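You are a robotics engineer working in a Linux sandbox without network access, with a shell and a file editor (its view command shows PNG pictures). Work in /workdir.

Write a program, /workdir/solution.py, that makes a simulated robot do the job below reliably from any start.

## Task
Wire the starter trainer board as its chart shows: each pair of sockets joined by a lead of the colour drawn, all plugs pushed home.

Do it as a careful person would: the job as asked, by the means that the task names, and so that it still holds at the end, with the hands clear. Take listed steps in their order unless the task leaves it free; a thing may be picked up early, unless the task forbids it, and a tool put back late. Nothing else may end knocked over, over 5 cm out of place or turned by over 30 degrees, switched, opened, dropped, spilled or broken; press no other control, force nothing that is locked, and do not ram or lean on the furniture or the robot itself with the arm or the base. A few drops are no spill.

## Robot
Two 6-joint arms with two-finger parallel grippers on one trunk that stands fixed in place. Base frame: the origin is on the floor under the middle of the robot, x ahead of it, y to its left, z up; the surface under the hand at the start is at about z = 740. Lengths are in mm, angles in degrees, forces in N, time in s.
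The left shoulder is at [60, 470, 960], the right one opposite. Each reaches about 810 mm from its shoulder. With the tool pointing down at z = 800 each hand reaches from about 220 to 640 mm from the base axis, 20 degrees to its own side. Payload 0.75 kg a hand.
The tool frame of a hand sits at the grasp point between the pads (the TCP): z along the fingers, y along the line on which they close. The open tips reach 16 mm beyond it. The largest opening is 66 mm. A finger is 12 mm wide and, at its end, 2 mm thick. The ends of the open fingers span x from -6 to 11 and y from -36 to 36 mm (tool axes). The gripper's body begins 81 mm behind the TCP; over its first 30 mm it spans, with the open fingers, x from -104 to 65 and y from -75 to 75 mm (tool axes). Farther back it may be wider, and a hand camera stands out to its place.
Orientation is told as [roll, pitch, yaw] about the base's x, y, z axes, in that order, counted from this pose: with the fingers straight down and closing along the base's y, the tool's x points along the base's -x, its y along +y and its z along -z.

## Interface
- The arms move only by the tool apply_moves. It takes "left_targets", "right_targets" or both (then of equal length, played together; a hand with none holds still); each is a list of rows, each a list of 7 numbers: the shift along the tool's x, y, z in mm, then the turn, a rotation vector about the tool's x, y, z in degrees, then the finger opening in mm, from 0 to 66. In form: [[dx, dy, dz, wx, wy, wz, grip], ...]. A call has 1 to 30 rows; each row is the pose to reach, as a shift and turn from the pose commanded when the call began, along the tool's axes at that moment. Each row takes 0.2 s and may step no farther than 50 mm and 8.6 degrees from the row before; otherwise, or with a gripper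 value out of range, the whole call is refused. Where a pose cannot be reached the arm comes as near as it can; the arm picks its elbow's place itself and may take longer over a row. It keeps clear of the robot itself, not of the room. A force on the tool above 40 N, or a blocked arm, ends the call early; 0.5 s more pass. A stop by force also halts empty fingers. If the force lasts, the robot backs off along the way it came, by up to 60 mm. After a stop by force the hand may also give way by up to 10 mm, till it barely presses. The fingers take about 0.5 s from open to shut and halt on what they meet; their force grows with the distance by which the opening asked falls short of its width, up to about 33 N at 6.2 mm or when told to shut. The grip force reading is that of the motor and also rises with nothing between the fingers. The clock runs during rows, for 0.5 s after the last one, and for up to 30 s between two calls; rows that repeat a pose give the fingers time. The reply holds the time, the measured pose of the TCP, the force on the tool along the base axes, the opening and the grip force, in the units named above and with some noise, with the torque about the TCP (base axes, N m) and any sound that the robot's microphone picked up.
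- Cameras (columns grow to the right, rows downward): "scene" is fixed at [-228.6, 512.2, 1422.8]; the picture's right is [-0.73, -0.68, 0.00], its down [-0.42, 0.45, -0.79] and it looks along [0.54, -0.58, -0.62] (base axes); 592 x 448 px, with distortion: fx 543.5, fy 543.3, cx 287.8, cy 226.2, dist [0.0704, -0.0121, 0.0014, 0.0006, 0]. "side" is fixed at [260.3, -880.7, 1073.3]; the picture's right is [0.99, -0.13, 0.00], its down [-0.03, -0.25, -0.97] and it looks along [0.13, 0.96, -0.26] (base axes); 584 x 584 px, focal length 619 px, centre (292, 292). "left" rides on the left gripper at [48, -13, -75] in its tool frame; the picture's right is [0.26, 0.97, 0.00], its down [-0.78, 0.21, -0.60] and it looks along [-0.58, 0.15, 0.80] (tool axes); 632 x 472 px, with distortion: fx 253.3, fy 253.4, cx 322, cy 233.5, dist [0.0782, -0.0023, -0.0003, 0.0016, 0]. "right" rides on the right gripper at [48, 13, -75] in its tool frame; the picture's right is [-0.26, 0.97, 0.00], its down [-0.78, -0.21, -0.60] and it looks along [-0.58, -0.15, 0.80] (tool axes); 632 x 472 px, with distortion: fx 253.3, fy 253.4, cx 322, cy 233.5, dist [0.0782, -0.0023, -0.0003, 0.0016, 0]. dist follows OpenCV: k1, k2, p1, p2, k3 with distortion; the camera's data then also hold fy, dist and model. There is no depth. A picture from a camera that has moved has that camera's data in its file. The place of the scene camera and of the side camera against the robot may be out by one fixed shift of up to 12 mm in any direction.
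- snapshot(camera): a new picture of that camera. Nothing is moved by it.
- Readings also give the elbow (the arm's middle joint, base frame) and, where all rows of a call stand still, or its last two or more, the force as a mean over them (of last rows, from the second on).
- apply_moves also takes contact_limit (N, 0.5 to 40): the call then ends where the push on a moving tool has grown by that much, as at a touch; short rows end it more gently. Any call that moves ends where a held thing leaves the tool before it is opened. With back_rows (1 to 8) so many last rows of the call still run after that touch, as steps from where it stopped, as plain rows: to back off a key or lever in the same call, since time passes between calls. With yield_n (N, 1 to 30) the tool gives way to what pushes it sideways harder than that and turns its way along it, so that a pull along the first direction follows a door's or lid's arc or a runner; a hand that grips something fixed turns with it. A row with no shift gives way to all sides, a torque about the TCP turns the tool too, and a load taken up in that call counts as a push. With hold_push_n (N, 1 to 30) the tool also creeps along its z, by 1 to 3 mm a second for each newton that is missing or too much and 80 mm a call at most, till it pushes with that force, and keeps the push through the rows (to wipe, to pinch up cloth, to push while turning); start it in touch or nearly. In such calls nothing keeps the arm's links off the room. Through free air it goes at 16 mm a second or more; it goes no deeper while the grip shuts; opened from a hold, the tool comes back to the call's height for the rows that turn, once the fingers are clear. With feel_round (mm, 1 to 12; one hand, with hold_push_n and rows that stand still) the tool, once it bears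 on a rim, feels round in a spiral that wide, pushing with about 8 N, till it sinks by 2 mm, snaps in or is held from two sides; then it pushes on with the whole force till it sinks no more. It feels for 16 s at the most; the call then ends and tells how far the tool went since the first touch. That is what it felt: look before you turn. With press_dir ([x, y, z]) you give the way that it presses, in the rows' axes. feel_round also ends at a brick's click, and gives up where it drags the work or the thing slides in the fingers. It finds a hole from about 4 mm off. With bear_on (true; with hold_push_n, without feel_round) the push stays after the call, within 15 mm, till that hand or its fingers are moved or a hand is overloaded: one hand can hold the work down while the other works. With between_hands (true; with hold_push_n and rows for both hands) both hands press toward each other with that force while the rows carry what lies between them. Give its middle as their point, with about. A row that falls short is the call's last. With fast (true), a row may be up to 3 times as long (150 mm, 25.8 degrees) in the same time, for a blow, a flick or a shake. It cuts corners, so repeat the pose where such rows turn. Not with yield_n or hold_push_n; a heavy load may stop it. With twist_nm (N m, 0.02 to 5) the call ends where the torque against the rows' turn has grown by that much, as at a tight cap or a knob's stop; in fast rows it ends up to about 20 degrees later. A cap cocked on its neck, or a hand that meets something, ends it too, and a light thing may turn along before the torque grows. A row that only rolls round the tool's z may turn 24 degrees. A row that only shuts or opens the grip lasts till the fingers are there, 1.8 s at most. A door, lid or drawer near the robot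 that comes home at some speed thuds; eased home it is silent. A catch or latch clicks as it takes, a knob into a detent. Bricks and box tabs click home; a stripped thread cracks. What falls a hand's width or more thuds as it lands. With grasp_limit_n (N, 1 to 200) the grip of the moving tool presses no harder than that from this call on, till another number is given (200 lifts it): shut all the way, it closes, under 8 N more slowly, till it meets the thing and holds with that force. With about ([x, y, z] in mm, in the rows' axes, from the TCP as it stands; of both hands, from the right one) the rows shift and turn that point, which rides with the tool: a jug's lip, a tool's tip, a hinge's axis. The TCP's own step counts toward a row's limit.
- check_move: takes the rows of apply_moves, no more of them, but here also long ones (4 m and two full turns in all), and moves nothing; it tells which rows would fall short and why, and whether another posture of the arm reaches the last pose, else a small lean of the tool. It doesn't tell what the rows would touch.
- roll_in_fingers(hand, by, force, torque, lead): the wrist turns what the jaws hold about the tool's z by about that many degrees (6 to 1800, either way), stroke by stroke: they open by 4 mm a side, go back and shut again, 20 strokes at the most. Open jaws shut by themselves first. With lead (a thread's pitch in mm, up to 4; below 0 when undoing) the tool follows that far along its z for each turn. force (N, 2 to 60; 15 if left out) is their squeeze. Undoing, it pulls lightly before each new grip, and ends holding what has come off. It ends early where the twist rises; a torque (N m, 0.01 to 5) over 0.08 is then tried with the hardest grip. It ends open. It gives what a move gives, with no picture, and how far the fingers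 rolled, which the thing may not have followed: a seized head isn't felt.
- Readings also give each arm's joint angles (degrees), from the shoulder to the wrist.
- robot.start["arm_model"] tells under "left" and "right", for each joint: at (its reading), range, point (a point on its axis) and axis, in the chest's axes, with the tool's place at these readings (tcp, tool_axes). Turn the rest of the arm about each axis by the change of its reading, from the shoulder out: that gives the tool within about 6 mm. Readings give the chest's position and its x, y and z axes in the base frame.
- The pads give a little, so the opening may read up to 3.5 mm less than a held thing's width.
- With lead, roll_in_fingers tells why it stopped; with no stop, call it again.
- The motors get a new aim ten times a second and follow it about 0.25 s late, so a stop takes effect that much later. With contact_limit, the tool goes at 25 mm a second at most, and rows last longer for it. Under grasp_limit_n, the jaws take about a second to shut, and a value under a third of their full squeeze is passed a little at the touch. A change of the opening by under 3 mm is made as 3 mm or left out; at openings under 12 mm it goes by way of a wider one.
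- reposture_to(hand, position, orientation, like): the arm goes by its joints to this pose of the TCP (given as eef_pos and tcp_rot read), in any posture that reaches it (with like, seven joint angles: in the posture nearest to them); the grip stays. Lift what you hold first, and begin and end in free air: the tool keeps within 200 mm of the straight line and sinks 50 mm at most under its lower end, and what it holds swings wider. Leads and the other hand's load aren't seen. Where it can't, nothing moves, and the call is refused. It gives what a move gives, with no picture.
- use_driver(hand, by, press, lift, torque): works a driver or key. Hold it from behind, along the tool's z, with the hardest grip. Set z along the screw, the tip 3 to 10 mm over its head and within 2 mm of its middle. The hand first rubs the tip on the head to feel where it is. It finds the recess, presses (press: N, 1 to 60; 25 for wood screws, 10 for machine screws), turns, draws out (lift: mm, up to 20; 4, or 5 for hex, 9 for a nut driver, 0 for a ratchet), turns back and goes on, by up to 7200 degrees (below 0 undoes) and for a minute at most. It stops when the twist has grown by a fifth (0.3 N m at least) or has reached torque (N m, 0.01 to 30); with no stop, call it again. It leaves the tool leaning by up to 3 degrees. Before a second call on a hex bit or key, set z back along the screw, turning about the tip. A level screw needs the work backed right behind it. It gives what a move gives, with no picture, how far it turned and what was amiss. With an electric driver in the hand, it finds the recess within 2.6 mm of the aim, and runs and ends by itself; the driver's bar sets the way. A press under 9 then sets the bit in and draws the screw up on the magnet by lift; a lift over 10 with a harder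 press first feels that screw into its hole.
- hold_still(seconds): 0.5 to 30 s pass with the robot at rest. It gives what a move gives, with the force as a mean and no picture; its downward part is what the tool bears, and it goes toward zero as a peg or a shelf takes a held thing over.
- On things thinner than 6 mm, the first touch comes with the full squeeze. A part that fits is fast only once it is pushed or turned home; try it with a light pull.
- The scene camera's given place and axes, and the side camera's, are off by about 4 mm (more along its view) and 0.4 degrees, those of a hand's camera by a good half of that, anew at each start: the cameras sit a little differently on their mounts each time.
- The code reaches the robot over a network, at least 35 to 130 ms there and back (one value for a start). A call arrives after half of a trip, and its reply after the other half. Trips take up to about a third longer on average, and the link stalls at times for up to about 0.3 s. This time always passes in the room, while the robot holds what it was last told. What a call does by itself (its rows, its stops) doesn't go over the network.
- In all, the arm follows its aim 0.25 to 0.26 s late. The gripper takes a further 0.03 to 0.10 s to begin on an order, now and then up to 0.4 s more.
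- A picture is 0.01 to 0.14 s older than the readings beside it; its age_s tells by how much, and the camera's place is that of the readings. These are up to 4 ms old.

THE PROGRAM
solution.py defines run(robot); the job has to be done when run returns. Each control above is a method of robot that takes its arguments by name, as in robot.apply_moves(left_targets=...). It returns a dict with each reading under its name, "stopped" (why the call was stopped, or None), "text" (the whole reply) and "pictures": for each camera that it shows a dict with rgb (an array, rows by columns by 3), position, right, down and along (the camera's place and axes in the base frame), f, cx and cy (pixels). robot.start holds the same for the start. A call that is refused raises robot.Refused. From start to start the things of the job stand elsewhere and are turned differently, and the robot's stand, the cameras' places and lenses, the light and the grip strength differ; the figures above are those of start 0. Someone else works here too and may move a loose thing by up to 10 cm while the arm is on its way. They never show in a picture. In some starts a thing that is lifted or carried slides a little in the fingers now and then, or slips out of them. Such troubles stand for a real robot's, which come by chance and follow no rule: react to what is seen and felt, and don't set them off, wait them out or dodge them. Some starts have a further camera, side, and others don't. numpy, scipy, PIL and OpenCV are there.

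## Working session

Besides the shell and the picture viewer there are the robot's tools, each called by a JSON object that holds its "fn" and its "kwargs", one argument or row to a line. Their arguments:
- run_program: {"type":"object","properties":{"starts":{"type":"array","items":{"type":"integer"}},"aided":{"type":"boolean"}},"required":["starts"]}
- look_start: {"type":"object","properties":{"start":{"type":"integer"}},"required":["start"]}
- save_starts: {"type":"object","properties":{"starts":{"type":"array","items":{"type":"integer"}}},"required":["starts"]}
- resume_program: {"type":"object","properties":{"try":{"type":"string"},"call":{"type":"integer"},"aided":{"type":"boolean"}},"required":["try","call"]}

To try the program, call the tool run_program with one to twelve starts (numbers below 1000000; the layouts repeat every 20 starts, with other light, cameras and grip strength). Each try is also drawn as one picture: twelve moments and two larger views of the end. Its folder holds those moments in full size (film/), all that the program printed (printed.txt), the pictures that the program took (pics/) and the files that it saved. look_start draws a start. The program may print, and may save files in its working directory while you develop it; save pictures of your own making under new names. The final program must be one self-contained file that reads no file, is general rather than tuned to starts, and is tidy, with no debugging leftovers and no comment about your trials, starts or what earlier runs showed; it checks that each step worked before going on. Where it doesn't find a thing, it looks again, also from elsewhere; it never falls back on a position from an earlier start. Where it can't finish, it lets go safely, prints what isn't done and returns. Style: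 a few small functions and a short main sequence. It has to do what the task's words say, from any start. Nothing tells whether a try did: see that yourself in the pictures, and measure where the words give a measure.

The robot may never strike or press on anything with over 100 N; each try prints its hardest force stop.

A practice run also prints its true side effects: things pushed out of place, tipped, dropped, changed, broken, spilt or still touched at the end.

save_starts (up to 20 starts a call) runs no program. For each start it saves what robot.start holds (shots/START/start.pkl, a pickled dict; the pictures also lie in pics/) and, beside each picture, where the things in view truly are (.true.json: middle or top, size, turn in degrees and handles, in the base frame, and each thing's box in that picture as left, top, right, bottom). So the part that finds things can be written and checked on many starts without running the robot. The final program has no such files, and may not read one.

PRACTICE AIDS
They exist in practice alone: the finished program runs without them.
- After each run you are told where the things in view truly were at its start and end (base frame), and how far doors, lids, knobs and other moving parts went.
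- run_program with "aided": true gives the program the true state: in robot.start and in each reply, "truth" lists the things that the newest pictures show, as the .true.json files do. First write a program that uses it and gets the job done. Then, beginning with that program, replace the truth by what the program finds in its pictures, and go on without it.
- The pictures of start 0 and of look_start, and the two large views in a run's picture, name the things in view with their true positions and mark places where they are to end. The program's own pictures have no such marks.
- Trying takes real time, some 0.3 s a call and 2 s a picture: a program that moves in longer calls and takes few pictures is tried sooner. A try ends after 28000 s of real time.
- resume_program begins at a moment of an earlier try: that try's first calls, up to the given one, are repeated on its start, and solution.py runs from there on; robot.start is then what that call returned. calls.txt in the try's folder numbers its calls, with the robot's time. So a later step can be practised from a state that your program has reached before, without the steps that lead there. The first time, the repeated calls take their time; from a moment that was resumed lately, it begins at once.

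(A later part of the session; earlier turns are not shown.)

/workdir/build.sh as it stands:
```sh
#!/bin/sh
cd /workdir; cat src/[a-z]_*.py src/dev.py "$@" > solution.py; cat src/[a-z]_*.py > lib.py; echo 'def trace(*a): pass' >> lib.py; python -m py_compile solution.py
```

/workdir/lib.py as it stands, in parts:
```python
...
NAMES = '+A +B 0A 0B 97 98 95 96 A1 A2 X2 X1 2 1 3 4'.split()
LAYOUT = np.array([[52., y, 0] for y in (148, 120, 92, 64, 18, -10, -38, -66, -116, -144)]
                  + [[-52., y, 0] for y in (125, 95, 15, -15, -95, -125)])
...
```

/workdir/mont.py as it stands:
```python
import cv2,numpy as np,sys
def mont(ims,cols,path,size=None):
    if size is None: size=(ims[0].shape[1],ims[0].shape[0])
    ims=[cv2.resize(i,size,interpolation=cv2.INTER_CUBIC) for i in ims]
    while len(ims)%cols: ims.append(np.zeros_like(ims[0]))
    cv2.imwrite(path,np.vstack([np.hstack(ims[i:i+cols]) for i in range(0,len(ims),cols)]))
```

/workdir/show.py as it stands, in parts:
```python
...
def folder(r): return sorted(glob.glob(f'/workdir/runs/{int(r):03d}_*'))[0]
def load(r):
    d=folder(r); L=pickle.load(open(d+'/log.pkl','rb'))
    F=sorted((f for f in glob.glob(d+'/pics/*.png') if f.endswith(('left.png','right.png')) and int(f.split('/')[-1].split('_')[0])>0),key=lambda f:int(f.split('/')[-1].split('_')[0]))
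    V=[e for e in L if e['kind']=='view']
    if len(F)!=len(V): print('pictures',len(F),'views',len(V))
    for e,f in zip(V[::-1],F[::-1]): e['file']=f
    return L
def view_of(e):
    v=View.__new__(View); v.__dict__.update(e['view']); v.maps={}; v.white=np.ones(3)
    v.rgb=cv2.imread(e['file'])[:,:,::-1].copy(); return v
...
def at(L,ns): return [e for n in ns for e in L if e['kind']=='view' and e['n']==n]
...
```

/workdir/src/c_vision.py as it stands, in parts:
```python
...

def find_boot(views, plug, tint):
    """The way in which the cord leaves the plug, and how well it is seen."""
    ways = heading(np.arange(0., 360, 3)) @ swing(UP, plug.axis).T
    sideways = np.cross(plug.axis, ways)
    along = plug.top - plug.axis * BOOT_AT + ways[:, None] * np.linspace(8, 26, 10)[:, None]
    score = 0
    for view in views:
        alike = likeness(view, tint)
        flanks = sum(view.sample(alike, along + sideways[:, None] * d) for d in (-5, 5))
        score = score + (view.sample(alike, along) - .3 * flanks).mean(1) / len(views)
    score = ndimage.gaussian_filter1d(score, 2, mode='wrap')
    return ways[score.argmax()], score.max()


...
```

{"fn": "run_program", "kwargs": {
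  "starts": [2]
}}

```text
start 2: the program crashed; ended at 33 s after 20 calls; force stops 0; side effects: none; picture: runs/010_start2/film.png
truly, at the start (base frame, mm): red patch lead middle [237.0, 323.0, 750.0]; red banana plug middle [219.0, 220.0, 769.0], turned 180.0 degrees; red banana plug middle [255.0, 220.0, 769.0], turned 180.0 degrees; red patch lead middle [309.0, 323.0, 750.0]; red banana plug middle [291.0, 220.0, 769.0], turned 180.0 degrees; red banana plug middle [327.0, 220.0, 769.0], turned 180.0 degrees; blue patch lead middle [381.0, 323.0, 750.0]; blue banana plug middle [363.0, 220.0, 769.0], turned 180.0 degrees; blue banana plug middle [399.0, 220.0, 769.0], turned 180.0 degrees; green patch lead middle [453.0, 323.0, 750.0]; green banana plug middle [435.0, 220.0, 769.0], turned 180.0 degrees; green banana plug middle [471.0, 220.0, 769.0], turned 180.0 degrees; yellow patch lead middle [237.0, -323.0, 750.0]; yellow banana plug middle [219.0, -220.0, 769.0], turned 0.0 degrees; yellow banana plug middle [255.0, -220.0, 769.0], turned 0.0 degrees; yellow patch lead middle [309.0, -323.0, 750.0]
truly, at the end (base frame, mm): red patch lead middle [237.0, 323.0, 750.0]; red banana plug middle [219.0, 220.0, 769.0], turned 180.0 degrees; red banana plug middle [255.0, 220.0, 769.0], turned 180.0 degrees; red patch lead middle [309.0, 323.0, 750.0]; red banana plug middle [291.0, 220.0, 769.0], turned 180.0 degrees; red banana plug middle [327.0, 220.0, 769.0], turned 180.0 degrees; blue patch lead middle [381.0, 323.0, 750.0]; blue banana plug middle [363.0, 220.0, 769.0], turned 180.0 degrees; blue banana plug middle [399.0, 220.0, 769.0], turned 180.0 degrees; green patch lead middle [453.0, 323.0, 750.0]; green banana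 plug middle [435.0, 220.0, 769.0], turned 180.0 degrees; green banana plug middle [471.0, 220.0, 769.0], turned 180.0 degrees; yellow patch lead middle [237.0, -323.0, 750.0]; yellow banana plug middle [219.0, -220.0, 769.0], turned 0.0 degrees; yellow banana plug middle [255.0, -220.0, 769.0], turned 0.0 degrees; yellow patch lead middle [309.0, -323.0, 750.0]
0.  0.  0.  0. -0. -0.  0.  0.  0. -0.  0. -0. -0. -0.] [-0.   -0.65  1.    1.21 -0.7   0.27  0.75  1.19 -0.55 -0.1   0.2  -0.01 -0.06  0.2   0.1 ] [0.04 0.16]
[12 18s] sight [4, 5, 6, 7, 8, 9, 12, 13, 14, 15]
[12 18s] cal [317.83   0.71   0.11] [ 0.  0.  0.  0.  0. -0. -0.  0. -0. -0.  0. -0. -0.  0.  0.] [-0.   -0.86  0.97  1.18 -0.6   0.28  0.86  0.78 -0.8  -0.23  0.18 -0.01 -0.26  0.16  0.11] [0.05 0.18]
[14 21s] sight [3, 4, 5, 6, 10, 11]
[14 21s] cal [318.08   1.4    0.39] [ 0. -0.  0.  0.  0.  0.  0. -0.  0.  0.  0.  0. -0.  0.  0.] [ 0.   -0.69  0.61  1.13 -0.55  0.02  0.77  0.68 -0.7  -0.24  0.26 -0.01 -0.21 -0.04  0.14] [0.07 0.19]
[16 25s] sight [5, 6, 7, 8, 9, 14, 15]
[16 25s] cal [317.88   1.15   0.37] [-0.  0.  0.  0.  0.  0. -0. -0.  0.  0.  0.  0.  0. -0.  0.] [-0.   -0.74  0.58  1.14 -0.54  0.03  0.84  0.62 -0.78 -0.26  0.23 -0.   -0.23 -0.14  0.3 ] [0.07 0.2 ]
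[18 28s] sight [7, 8, 9, 14]
[18 28s] cal [317.83   1.18   0.39] [-0. -0. -0.  0.  0. -0. -0.  0. -0.  0.  0.  0. -0. -0. -0.] [ 0.   -0.73  0.56  1.14 -0.55  0.01  0.85  0.68 -0.79 -0.25  0.23 -0.01 -0.22 -0.17  0.4 ] [0.08 0.21]
[18 28s] racked [('yellow', array([ 216.29, -219.85,  792.  ])), ('yellow', array([ 252.2 , -219.59,  792.  ])), ('yellow', array([ 288.1 , -219.25,  792.  ])), ('yellow', array([ 324.56, -218.48,  792.  ])), ('yellow', array([ 360.21, -218.63,  792.  ])), ('yellow', array([ 396.25, -218.34,  792.  ])), ('blue', array([ 432.2 , -217.76,  792.  ])), ('blue', array([ 468.68, -217.8 ,  792.  ]))] {('right', 'yellow'): array([150.25, 115.33,  15.38]), ('right', 'blue'): array([24.4 , 42.12, 81.68])}
[20 33s] real time 32.33193254470825
Traceback (most recent call last):
  File "solution.py", line 691, in run
    _run(SPY)
    ~~~~^^^^^
  File "solution.py", line 702, in _run
    held, R = take(bench, arm, leads[1][0], socket)
              ~~~~^^^^^^^^^^^^^^^^^^^^^^^^^^^^^^^^^
  File "solution.py", line 561, in take
    plug.boot, score = find_boot([above], plug, tint)
                       ~~~~~~~~~^^^^^^^^^^^^^^^^^^^^^
  File "solution.py", line 388, in find_boot
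    alike = likeness(view, tint)
  File "solution.py", line 341, in likeness
    if colour not in view.maps:
       ^^^^^^^^^^^^^^^^^^^^^^^
TypeError: unhashable type: 'numpy.ndarray'
```

```bash
cd /workdir; grep -v "sight\|cal\|match\|racked" runs/010*/printed.txt | cut -c1-330 | head -60
```

```text
[20 33s] real time 32.33193254470825
  File "<frozen runpy>", line 203, in _run_module_as_main
  File "<frozen runpy>", line 88, in _run_code
  File "solution.py", line 691, in run
    _run(SPY)
    ~~~~^^^^^
  File "solution.py", line 702, in _run
    held, R = take(bench, arm, leads[1][0], socket)
              ~~~~^^^^^^^^^^^^^^^^^^^^^^^^^^^^^^^^^
  File "solution.py", line 561, in take
    plug.boot, score = find_boot([above], plug, tint)
                       ~~~~~~~~~^^^^^^^^^^^^^^^^^^^^^
  File "solution.py", line 388, in find_boot
    alike = likeness(view, tint)
  File "solution.py", line 341, in likeness
    if colour not in view.maps:
       ^^^^^^^^^^^^^^^^^^^^^^^
TypeError: unhashable type: 'numpy.ndarray'
```

```bash
cd /workdir; sed -i 's/def find_boot(views, plug, tint)/def find_boot(views, plug)/; s/alike = likeness(view, tint)/alike = likeness(view, plug.colour)/' src/c_vision.py; sed -i 's/, plug, tint)/, plug)/' src/d_job.py; ./build.sh src/x2.py; python -m pyflakes solution.py 2>&1 | head
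```

```text
python3.13: No module named pyflakes
```

{"fn": "run_program", "kwargs": {
  "starts": [2]
}}

```text
start 2: the program ran to its end; ended at 361 s after 263 calls; force stops 0; side effects: tr yellow a is still touched; tr yellow lead is still touched; picture: runs/011_start2/film.png
truly, at the start (base frame, mm): red patch lead middle [237.0, 323.0, 750.0]; red banana plug middle [219.0, 220.0, 769.0], turned 180.0 degrees; red banana plug middle [255.0, 220.0, 769.0], turned 180.0 degrees; red patch lead middle [309.0, 323.0, 750.0]; red banana plug middle [291.0, 220.0, 769.0], turned 180.0 degrees; red banana plug middle [327.0, 220.0, 769.0], turned 180.0 degrees; blue patch lead middle [381.0, 323.0, 750.0]; blue banana plug middle [363.0, 220.0, 769.0], turned 180.0 degrees; blue banana plug middle [399.0, 220.0, 769.0], turned 180.0 degrees; green patch lead middle [453.0, 323.0, 750.0]; green banana plug middle [435.0, 220.0, 769.0], turned 180.0 degrees; green banana plug middle [471.0, 220.0, 769.0], turned 180.0 degrees; yellow patch lead middle [237.0, -323.0, 750.0]; yellow banana plug middle [219.0, -220.0, 769.0], turned 0.0 degrees; yellow banana plug middle [255.0, -220.0, 769.0], turned 0.0 degrees; yellow patch lead middle [309.0, -323.0, 750.0]
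truly, at the end (base frame, mm): red patch lead middle [237.0, 323.0, 750.0]; red banana plug middle [219.0, 220.0, 769.0], turned 180.0 degrees; red banana plug middle [255.0, 220.0, 769.0], turned 180.0 degrees; red patch lead middle [309.0, 323.0, 750.0]; red banana plug middle [291.0, 220.0, 769.0], turned 180.0 degrees; red banana plug middle [327.0, 220.0, 769.0], turned 180.0 degrees; blue patch lead middle [381.0, 323.0, 750.0]; blue banana plug middle [363.0, 220.0, 769.0], turned 180.0 degrees; blue banana plug middle [399.0, 220.0, 769.0], turned 180.0 degrees; green patch lead middle [453.0, 323.0, 750.0]; green banana plug middle [435.0, 220.0, 769.0], turned 180.0 degrees; green banana plug middle [471.0, 220.0, 769.0], turned 180.0 degrees; yellow patch lead middle [237.0, -323.0, 750.0]; yellow banana plug middle [219.0, -220.0, 769.0], turned 0.0 degrees; yellow banana plug middle [255.0, -220.0, 769.0], turned 0.0 degrees; yellow patch lead middle [232.0, -248.0, 784.0]
 since the first touch: [-8.8, 3.5, -3.3]']
[232 280s] feel [-3.61 -1.12  1.83] [-12.86   2.03  -5.92]
[233 282s] up [-5.69 -3.25  8.14]
[236 284s] resynced [-2.92 -4.07  5.39] refit [-2.98 -0.82 -3.1 ] [ 4.72 -0.43 42.25] 0.5171893899978669
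[239 301s] !! apply_moves ['the right tool went since the first touch: [-1.0, 0.7, -7.4]', 'stopped in row 2 (right hand): it sank and bears again, or is held from two sides; the commanded pose is now the measured one']
[239 301s] stopped in row 2 (right hand): it sank and bears again, or is held from two sides; the commanded pose is now the measured one
[239 301s] feel [-0.54  3.05 -4.36] [ -1.08   4.61 -11.98]
[240 303s] up [-0.49 -2.08 18.1 ]
[243 304s] resynced [-1.25 -3.16  6.36] refit [-4.13 -0.43 -3.86] [ 6.58 -0.69 40.87] 0.44561300455528186
[246 322s] !! apply_moves ['the right tool went since the first touch: [1.8, -6.3, -6.0]', 'stopped in row 2 (right hand): it sank and bears again, or is held from two sides; the commanded pose is now the measured one']
[246 322s] stopped in row 2 (right hand): it sank and bears again, or is held from two sides; the commanded pose is now the measured one
[246 322s] feel [ 1.04  2.52 -2.89] [ 3.3  -2.36 -9.69]
[247 324s] up [ 1.81 -1.38 19.45]
[250 326s] resynced [-0.22 -2.23  8.69] refit [-2.51 -1.37 -2.97] [-0.4  -0.96 42.98] 0.4773822942674036
[253 340s] !! apply_moves ['the right tool went since the first touch: [-3.0, 2.8, -6.0]', 'stopped in row 2 (right hand): it sank and bears again, or is held from two sides; the commanded pose is now the measured one']
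[253 340s] stopped in row 2 (right hand): it sank and bears again, or is held from two sides; the commanded pose is now the measured one
[253 340s] feel [ 2.92 -1.25 -0.84] [  0.49   1.59 -12.07]
[254 343s] up [ 0.64 -1.39 18.1 ]
[257 344s] resynced [-0.84 -1.11 11.57] refit [-1.07 -1.92 -2.18] [-5.06 -1.38 43.64] 0.460640283663806
[259 356s] !! apply_moves ['the right tool went since the first touch: [4.0, 1.6, -6.4]', 'stopped in row 2 (right hand): it sank and bears again, or is held from two sides; the commanded pose is now the measured one']
[259 356s] stopped in row 2 (right hand): it sank and bears again, or is held from two sides; the commanded pose is now the measured one
[259 356s] feel [-3.67 -0.36  1.32] [  0.81   1.98 -14.49]
[260 358s] up [-0.14 -1.01 19.24]
[263 361s] resynced [ 0.17  0.02 11.31] refit [ 3.34 -1.5   0.61] [-13.18   0.38  43.5 ] 0.3548652121853878
[263 361s] real time 704.8020412921906
```

```bash
cd /workdir; grep -v "sight\|cal\|match\|racked" runs/011*/printed.txt | cut -c1-330 | head -42
```

```text
[20 32s] above [ 288.59 -218.08  792.  ] -90.00000000000001 0.5813478679903269
[23 37s] pre 60 [[-0.28 -0.11  0.  ]] -90.00000000000001
[26 41s] settled (2, array([ 0.08, -0.15, -1.53]))
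[28 42s] closed 10.5 [-0.   -0.33 -1.41] [[-0.6  -0.12  0.  ]]
[32 49s] held [-0.53 -0.3  -1.31] [11.57 -0.16 43.07] [-0.76  0.05 -1.41] [12.37  0.06 42.68] 0.3522738314248778
[37 54s] hop 2 off [-0. -0.] near [ 0.43 -0.29  1.01] touch [ 1.13  0.35 -1.38] r 1.2 p8 [ 0.17 -0.84 -5.56] p14 [ 0.17 -0.84 -5.56]
[45 63s] hop 3 off [ 0.95 -0.31] near [ 1.26 -0.05  3.8 ] touch [ 1.08 -0.8  -1.77] r 1.3 p8 [ 0.78 -1.29 -3.37] p14 [ 0.7  -1.39 -4.77]
[52 71s] hop 2 off [0.93 1.18] near [0.93 1.35 2.82] touch [ 1.84  2.19 -0.36] r 2.9 p8 [ 2.2   2.29 -0.47] p14 [ 1.97  2.51 -0.77]
[59 79s] hop 3 off [ 1.9  -0.63] near [ 2.   -0.46  3.5 ] touch [ 1.56 -1.32 -1.68] r 2.0 p8 [ 0.65 -1.6  -6.26] p14 [ 0.65 -1.6  -6.26]
[67 88s] hop 3 off [-0.95  2.31] near [-0.93  2.77  1.82] touch [-1.1   2.23 -0.58] r 2.5 p8 [-0.57  2.69 -0.78] p14 [-0.67  2.79 -0.78]
[69 89s] refit [-1.08 -0.08 -1.64] [11.41 -0.01 42.63] 0.38393330808167453
[72 92s] hop 0 off [-0.  0.] near [-0.47 -0.16  3.  ] touch [ 0.17  0.18 -2.37] r 0.3 p8 [ 0.56 -0.66 -5.96] p14 [ 0.56 -0.66 -5.96]
[80 101s] hop 4 off [ 0.47 -0.88] near [ 0.42 -0.55 -0.99] touch [ 0.26 -0.91 -2.57] r 0.9 p8 [ 0.26 -1.58 -6.46] p14 [ 0.26 -1.58 -6.46]
[93 115s] hop 7 off [-1.26  0.81] near [-0.43  1.85 -0.19] touch [-0.64  0.65 -0.48] r 0.9 p8 [-0.44  0.76 -0.58] p14 [-0.15  0.82 -0.78]
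[98 120s] hop 0 off [-1.9  -0.61] near [-1.4  -0.45  2.99] touch [-1.58 -0.5  -0.59] r 1.7 p8 [-1.36 -0.29 -0.68] p14 [-1.46 -0.29 -0.78]
[105 128s] hop 2 off [2.46 0.43] near [2.81 0.7  1.81] touch [ 2.92  1.08 -0.77] r 3.1 p8 [ 2.82  1.11 -0.77] p14 [ 2.92  1.11 -0.77]
[107 129s] refit [-1.14 -0.01 -1.66] [10.62 -0.14 42.81] 0.4022100464976368
[112 134s] hop 2 off [ 0. -0.] near [ 0.16 -0.34  1.74] touch [ 0.72  0.17 -1.75] r 0.7 p8 [ 0.46 -0.57 -5.63] p14 [ 0.46 -0.57 -5.63]
[122 145s] hop 6 off [-0.97 -0.24] near [-1.12 -0.27  0.24] touch [-0.7   0.06 -0.75] r 0.7 p8 [ 0.29 -0.92 -5.14] p14 [ 0.29 -0.92 -5.14]
[130 154s] hop 3 off [-0.72  1.32] near [-0.71  1.84  1.64] touch [-0.78  2.5  -0.84] r 2.6 p8 [-0.38  2.56 -0.94] p14 [-0.43  2.65 -1.34]
[143 168s] hop 7 off [ 0.48 -1.94] near [-0.04 -0.92  1.05] touch [ 0.66 -1.66 -1.85] r 1.8 p8 [ 0.82 -1.67 -3.24] p14 [ 0.81 -2.27 -3.55]
[148 173s] hop 0 off [-0.82  2.36] near [-1.15  2.63  3.34] touch [-0.53  4.21 -0.24] r 4.2 p8 [-0.24  3.93 -1.83] p14 [-0.23  3.85 -1.93]
[150 175s] refit [-1.13 -0.14 -1.67] [ 8.24 -0.16 43.37] 0.4595526674474436
[156 181s] hop 3 off [-0.  0.] near [-0.2   0.38  1.81] touch [ 0.22  0.96 -1.65] r 1.0 p8 [ 0.26 -0.38 -5.28] p14 [ 0.26 -0.38 -5.28]
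[161 187s] hop 0 off [0.67 0.75] near [0.92 1.13 3.5 ] touch [ 2.46  1.92 -1.06] r 3.1 p8 [ 2.83  1.81 -1.97] p14 [ 2.36  1.57 -2.07]
[167 194s] hop 1 off [-1.23  0.86] near [-1.41  1.4   3.41] touch [-1.47  1.74 -2.15] r 2.3 p8 [-1.43  1.57 -2.26] p14 [-1.41  1.52 -2.27]
[176 204s] hop 4 off [0.58 1.92] near [0.08 2.19 2.47] touch [ 1.07  2.75 -1.86] r 2.9 p8 [ 1.15  2.71 -1.95] p14 [ 1.09  2.71 -2.04]
[181 210s] hop 0 off [-0.19  2.49] near [0.01 1.93 2.71] touch [ 0.54  2.99 -1.66] r 3.0 p8 [ 0.67  3.04 -1.76] p14 [ 0.72  3.16 -1.85]
[183 211s] refit [-0.97 -0.28 -1.59] [ 6.81 -0.43 43.75] 0.5044976751752029
[194 223s] hop 7 off [ 0. -0.] near [-0.84 -0.85  1.1 ] touch [-0.57  0.03 -1.77] r 0.6 p8 [ 0.74  0.01 -5.87] p14 [ 0.74  0.01 -5.87]
[198 228s] hop 0 off [-0.19  0.98] near [0.16 0.52 3.1 ] touch [ 1.28  1.77 -0.67] r 2.2 p8 [ 0.35 -0.15 -5.68] p14 [ 0.35 -0.15 -5.68]
[203 233s] hop 0 off [-1.49  0.14] near [-1.37 -0.24  2.8 ] touch [-2.44 -1.79 -2.3 ] r 3.0 p8 [-1.94 -0.76 -2.39] p14 [-1.86 -0.79 -2.37]
[212 243s] hop 4 off [ 1.99 -0.24] near [ 1.8  -0.54  0.92] touch [ 2.1   0.64 -2.18] r 2.2 p8 [ 1.52 -0.57 -3.78] p14 [ 1.42 -0.67 -3.88]
[222 254s] hop 5 off [ 2.43 -0.6 ] near [ 2.47 -0.61  0.84] touch [ 3.68  0.13 -2.06] r 3.7 p8 [ 3.87  0.11 -2.36] p14 [ 3.74 -0.16 -2.47]
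[224 255s] refit [-0.9  -0.29 -1.53] [ 5.5  -0.69 44.02] 0.5296298580987414
[228 260s] hop 1 off [-0. -0.] near [-0.    0.3   1.59] touch [-0.25  0.35 -1.7 ] r 0.4 p8 [ 0.29  0.5  -4.57] p14 [ 0.29  0.5  -4.57]
[232 280s] !! apply_moves ['the right tool went since the first touch: [-8.8, 3.5, -3.3]']
[232 280s] feel [-3.61 -1.12  1.83] [-12.86   2.03  -5.92]
[233 282s] up [-5.69 -3.25  8.14]
[236 284s] resynced [-2.92 -4.07  5.39] refit [-2.98 -0.82 -3.1 ] [ 4.72 -0.43 42.25] 0.5171893899978669
[239 301s] !! apply_moves ['the right tool went since the first touch: [-1.0, 0.7, -7.4]', 'stopped in row 2 (right hand): it sank and bears again, or is held from two sides; the commanded pose is now the measured one']
[239 301s] stopped in row 2 (right hand): it sank and bears again, or is held from two sides; the commanded pose is now the measured one
```

```bash
cd /workdir; ls runs/011*/film; python - <<'E'
from show import *
F=sorted(glob.glob(folder(11)+'/film/*.png')+glob.glob(folder(11)+'/film/*.jpg'))
ims=[cv2.imread(f) for f in F]; print([i.shape for i in ims][:2])
h,w=ims[0].shape[:2]
L=load(11)
mont([cv2.resize(ims[k][int(h*.35):,int(w*.1):int(w*.8)],(632,472),interpolation=cv2.INTER_CUBIC) for k in (2,6)]+[view_of(at(L,[32])[0]).rgb[:,:,::-1]],3,'v/a.png')
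E
```

```text
00_0s.png
01_25s.png
02_42s.png
03_66s.png
04_87s.png
05_104s.png
06_130s.png
07_155s.png
08_192s.png
09_239s.png
10_301s.png
11_361s.png
[(400, 640, 3), (400, 640, 3)]
```

View /workdir/v/a.png

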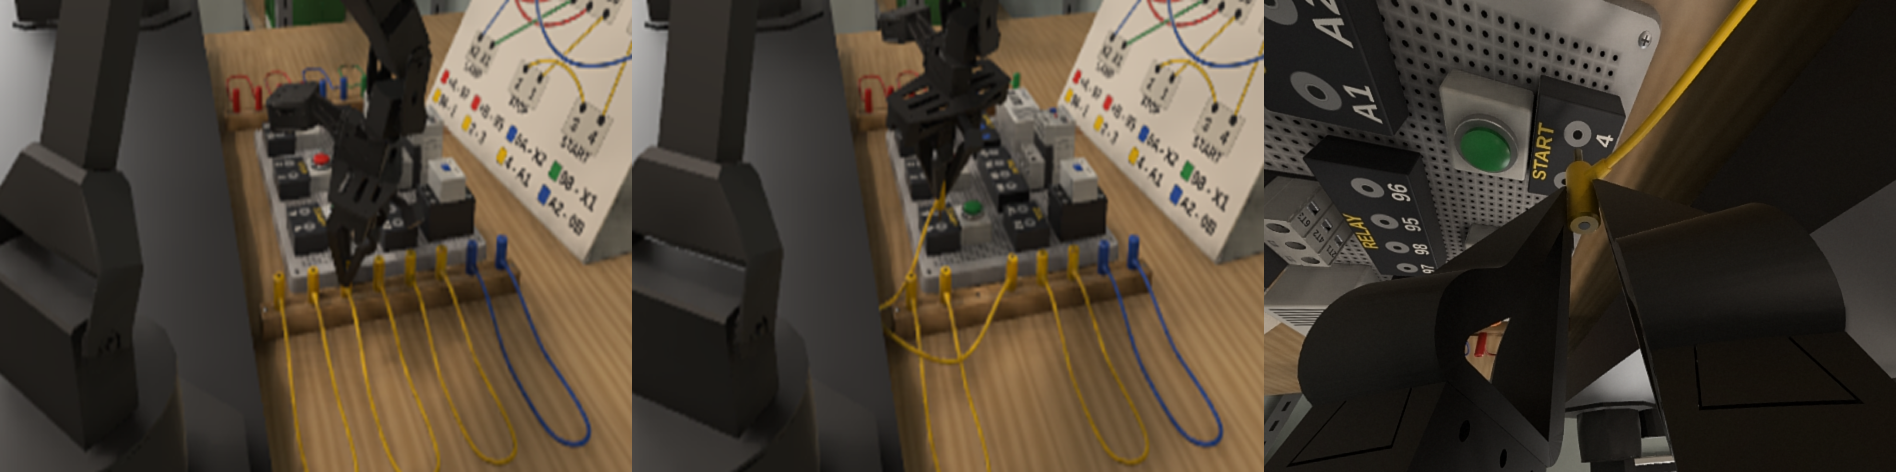

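```bash
cd /workdir; cat > rod.py <<'E'
import numpy as np, cv2
from lib import LAYOUT, NAMES
S={n:complex(322+p[0],p[1]) for n,p in zip(NAMES,LAYOUT)}
N=40; LEN=375.; BOOT=18; ds=LEN/N
def rest(sign):
    s=(np.arange(N+1))*ds; k=(np.abs(s-LEN/2)<30).astype(float); return -sign*np.pi*k/k.sum()   # from near plug A to far plug B
def shape(a,aza,b,azb,sign,free_b=False):
    """sign +1 left rack; azimuths unwound from 90*sign"""
    k0=rest(sign); t0=np.radians(aza); t1=np.radians(azb)+k0.sum()
    th=t0+np.cumsum(k0+(t1-t0-k0.sum())/(N+1))[:-1]; th=np.r_[th,t1]
    D=np.eye(N+1)-np.eye(N+1,k=-1); c=k0.copy(); c[0]+=t0
    w=np.r_[np.full(N,ds),BOOT]
    for it in range(60):
        end=a+BOOT*np.exp(1j*t0)+(w*np.exp(1j*th)).sum()-b
        J=1j*w*np.exp(1j*th); g=min(.0005*1.25**it,.3)
        rows=[D,g*J.real[None],g*J.imag[None]]; r=[D@th-c,[g*end.real],[g*end.imag]]
        if not free_b: rows.append(np.eye(N+1)[-1:]*30); r.append([30*(th[-1]-t1)])
        step=np.linalg.lstsq(np.vstack(rows),-np.concatenate(r),rcond=None)[0]
        th+=step*min(.6,.3/np.abs(step).max())
    P=a+np.r_[0,BOOT*np.exp(1j*t0)+np.r_[0,np.cumsum(w*np.exp(1j*th))]]
    return P,((D@th-c)**2).sum()*N,np.degrees(th[-1]-k0.sum())
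def canvas():
    im=np.full((480,800,3),255,np.uint8)
    for x0,x1,y0,y1,c in [(100,175,-400,400,90),(412,465,55,160,200),(405,468,-46,0,170),(408,460,-152,-108,170),(520,580,-200,260,225)]:
        cv2.rectangle(im,px(complex(x0,y0)),px(complex(x1,y1)),(c,c,c),-1)
    for n,z in S.items(): cv2.circle(im,px(z),7,(0,0,0),1); cv2.putText(im,n,(px(z)[0]-8,px(z)[1]+18),0,.35,(0,0,0))
    for s in (1,-1):
        for i in range(8): cv2.circle(im,px(complex(219+36*i,220*s)),6,(128,128,128),1)
    return im
def px(z): return (int(400-z.imag),int(580-z.real))
def line(im,P,c,t=2): cv2.polylines(im,[np.array([px(z) for z in P])],False,c,t,cv2.LINE_AA)
C={'r':(0,0,220),'y':(0,190,230),'g':(0,150,0),'b':(220,60,0),'m':(200,0,200),'k':(0,0,0)}
E
python - <<'E'
from rod import *
from mont import mont
ims=[]
im=canvas()
for (a,b),c in zip([(-90,-90),(-100,-100),(-110,-70),(-70,-110),(-90,-130),(-130,-60)],'rygbmk'):
    P,e,_=shape(S['2'],a,S['3'],b,-1); line(im,P,C[c]); print('2-3',a,b,round(e,1),round(P.real.min()))
ims.append(im); im=canvas()
for (a,b),c in zip([(-90,-90),(-60,-60),(-110,-70),(0,0),(-120,-100),(-140,-60)],'rygbmk'):
    P,e,_=shape(S['3'],a,S['2'],b,-1); line(im,P,C[c]); print('3-2',a,b,round(e,1),round(P.real.min()))
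ims.append(im); im=canvas()
for (n1,a,n2,b,s),c in zip([('4',-90,'A1',-130,-1),('1',-130,'96',-135,-1),('0B',-180,'A2',-150,-1),('97',200,'+A',150,1),('95',200,'+B',210,1),('X2',90,'0A',135,1),('X1',45,'98',135,1)],'yybrmbg'):
    P,e,_=shape(S[n1],a,S[n2],b,s); line(im,P,C[c]); print(n1,n2,round(e,1),round(P.real.min()))
ims.append(im); im=canvas()
for (n1,a,i,s),c in zip([('2',-100,1,-1),('4',-90,3,-1),('1',-130,5,-1),('0B',-180,7,-1),('97',200,1,1),('95',200,3,1),('X2',90,5,1),('X1',45,7,1)],'kyybrmbg'):
    P,e,az=shape(S[n1],a,complex(219+36*i,220*s),90*s,s,True); line(im,P,C[c]); print('transient',n1,round(e,1),round(P.real.min()),round(az))
ims.append(im)
mont(ims,2,'v/a.png')
E
```

```text
2-3 -90 -90 19.4 140
2-3 -100 -100 16.0 128
2-3 -110 -70 18.5 151
2-3 -70 -110 25.1 133
2-3 -90 -130 16.4 114
2-3 -130 -60 20.5 154
3-2 -90 -90 19.4 270
3-2 -60 -60 10.0 270
3-2 -110 -70 18.5 262
3-2 0 0 1.6 270
3-2 -120 -100 24.4 253
3-2 -140 -60 23.3 242
4 A1 2.8 270
1 96 2.1 212
0B A2 19.5 216
97 +A 12.3 198
95 +B 5.3 197
X2 0A 6.7 270
X1 98 13.5 270
transient 2 7.1 113 -228
transient 4 5.4 144 -150
transient 1 5.0 194 -195
transient 0B 24.0 303 -228
transient 97 5.5 176 257
transient 95 13.2 212 247
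transient X2 1.3 219 150
transient X1 5.8 270 166
```

View /workdir/v/a.png

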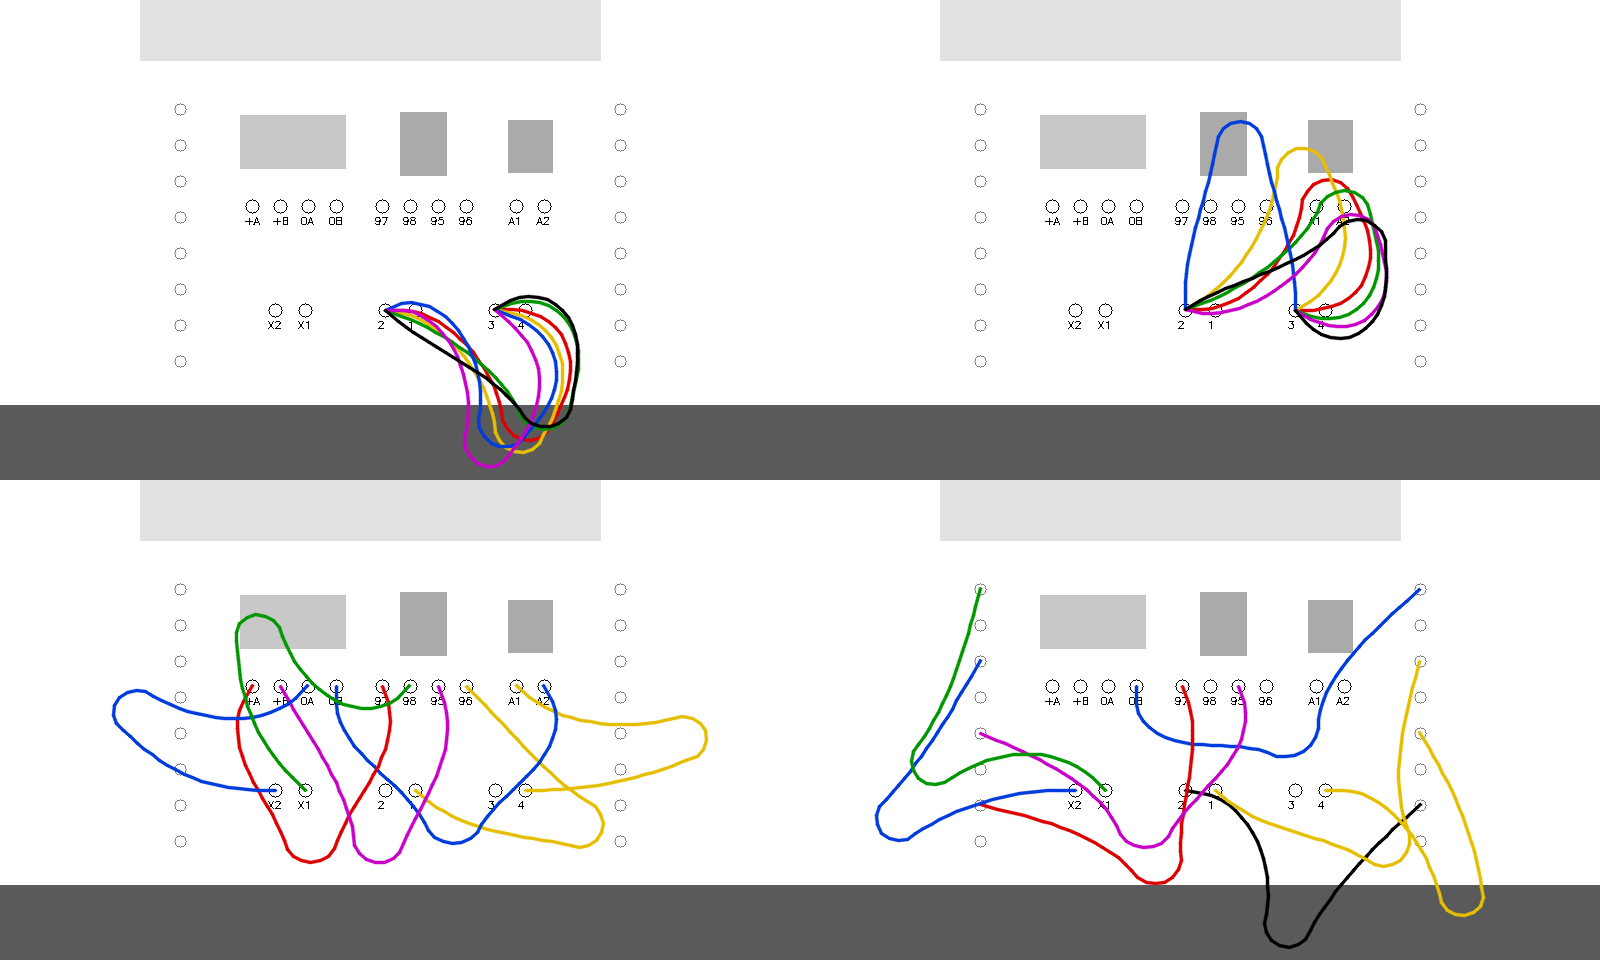

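```bash
cd /workdir; python - <<'E'
from rod import *
import itertools
plan=[('1','96',-1),('4','A1',-1),('A2','0B',-1),('3','2',-1),('97','+A',1),('95','+B',1),('X2','0A',1),('X1','98',1)]
racked={0:[2,3,4,5,6,7],1:[4,5,6,7],2:[4,5],3:[],4:[2,3,4,5,6,7],5:[4,5,6,7],6:[6,7],7:[]}
done=[]; im=canvas()
for k,(a,b,s) in enumerate(plan):
    done+=[a,b]; free=np.array([z for n,z in S.items() if n not in done]+[complex(219+36*i,220*s) for i in racked[k]]+[9999])
    others=np.array([z for n,z in S.items() if n not in (a,b)])
    nat=np.angle((S[b]-S[a])*1j*s,deg=True); nat=90*s+(nat-90*s+180)%360-180
    res=[]
    for da,db in itertools.product(range(-75,76,15),repeat=2):
        aa,bb=round(nat/15)*15+da,round(nat/15)*15+db
        P,e,_=shape(S[a],aa,S[b],bb,s)
        clear=np.abs(P[:,None]-free).min(); near=np.abs(P[np.r_[1:5,-5:-1]][:,None]-others).min()
        cost=e*.5+max(0,38-clear)**2/20+max(0,215-P.real.min())**2/40+max(0,16-near)**2/5
        res.append((cost,aa,bb,e,clear,near,P.real.min(),P))
    res.sort(key=lambda r:r[0])
    for r in res[:3]: print(a,b,np.round(r[:7],1))
    line(im,res[0][7],C['yybkrmbg'[k]])
cv2.imwrite('v/a.png',im)
E
```

```text
1 96 [   5.6 -120.  -135.     1.2   28.    35.5  217.6]
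1 96 [   6.8 -120.  -120.     1.9   27.2   27.2  222.6]
1 96 [   7.1 -135.  -135.     2.8   28.    35.9  209.8]
4 A1 [  11.  -105.  -165.    12.    28.    29.1  258.1]
4 A1 [  11.1  -90.  -165.    12.2   28.    29.1  270. ]
4 A1 [  11.1 -120.  -165.    12.2   28.    29.1  244.5]
A2 0B [  6.1  30.  -30.    2.3  28.   24.6 374. ]
A2 0B [  6.1  30.  -45.    2.3  28.   24.6 374. ]
A2 0B [  6.1  45.  -30.    2.3  28.   19.9 374. ]
3 2 [  7.3 -60.  -60.   10.   31.3  15.8 270. ]
3 2 [ 15.4 -75.  -60.   12.1  40.    9.2 270. ]
3 2 [ 15.7 -60.  -75.   12.7  36.6   9.2 270. ]
97 +A [ 16.3 195.  120.   20.3  28.   29.1 208.4]
97 +A [ 16.5 180.  135.   11.7  28.   33.3 200. ]
97 +A [ 20.  165.  150.    5.9  27.   37.  194. ]
95 +B [ 13.6 225.  195.   12.7  28.   19.9 205.5]
95 +B [ 14.  240.  195.   17.4  28.   15.3 212.6]
95 +B [ 16.4 225.  210.   10.9  24.6  19.9 206.2]
X2 0A [  5.2  60.   60.    1.9  30.   13.7 270. ]
X2 0A [  6.   75.   60.    3.2  30.   13.5 270. ]
X2 0A [  6.1  75.  120.    3.1  30.   13.4 270. ]
X1 98 [1.000e+00 1.500e+01 4.500e+01 1.900e+00 9.535e+03 1.990e+01 2.700e+02]
X1 98 [1.1000e+00 1.5000e+01 6.0000e+01 1.0000e+00 9.5388e+03 1.4200e+01
 2.7000e+02]
X1 98 [1.2000e+00 3.0000e+01 4.5000e+01 2.3000e+00 9.5369e+03 1.9900e+01
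 2.7000e+02]
```

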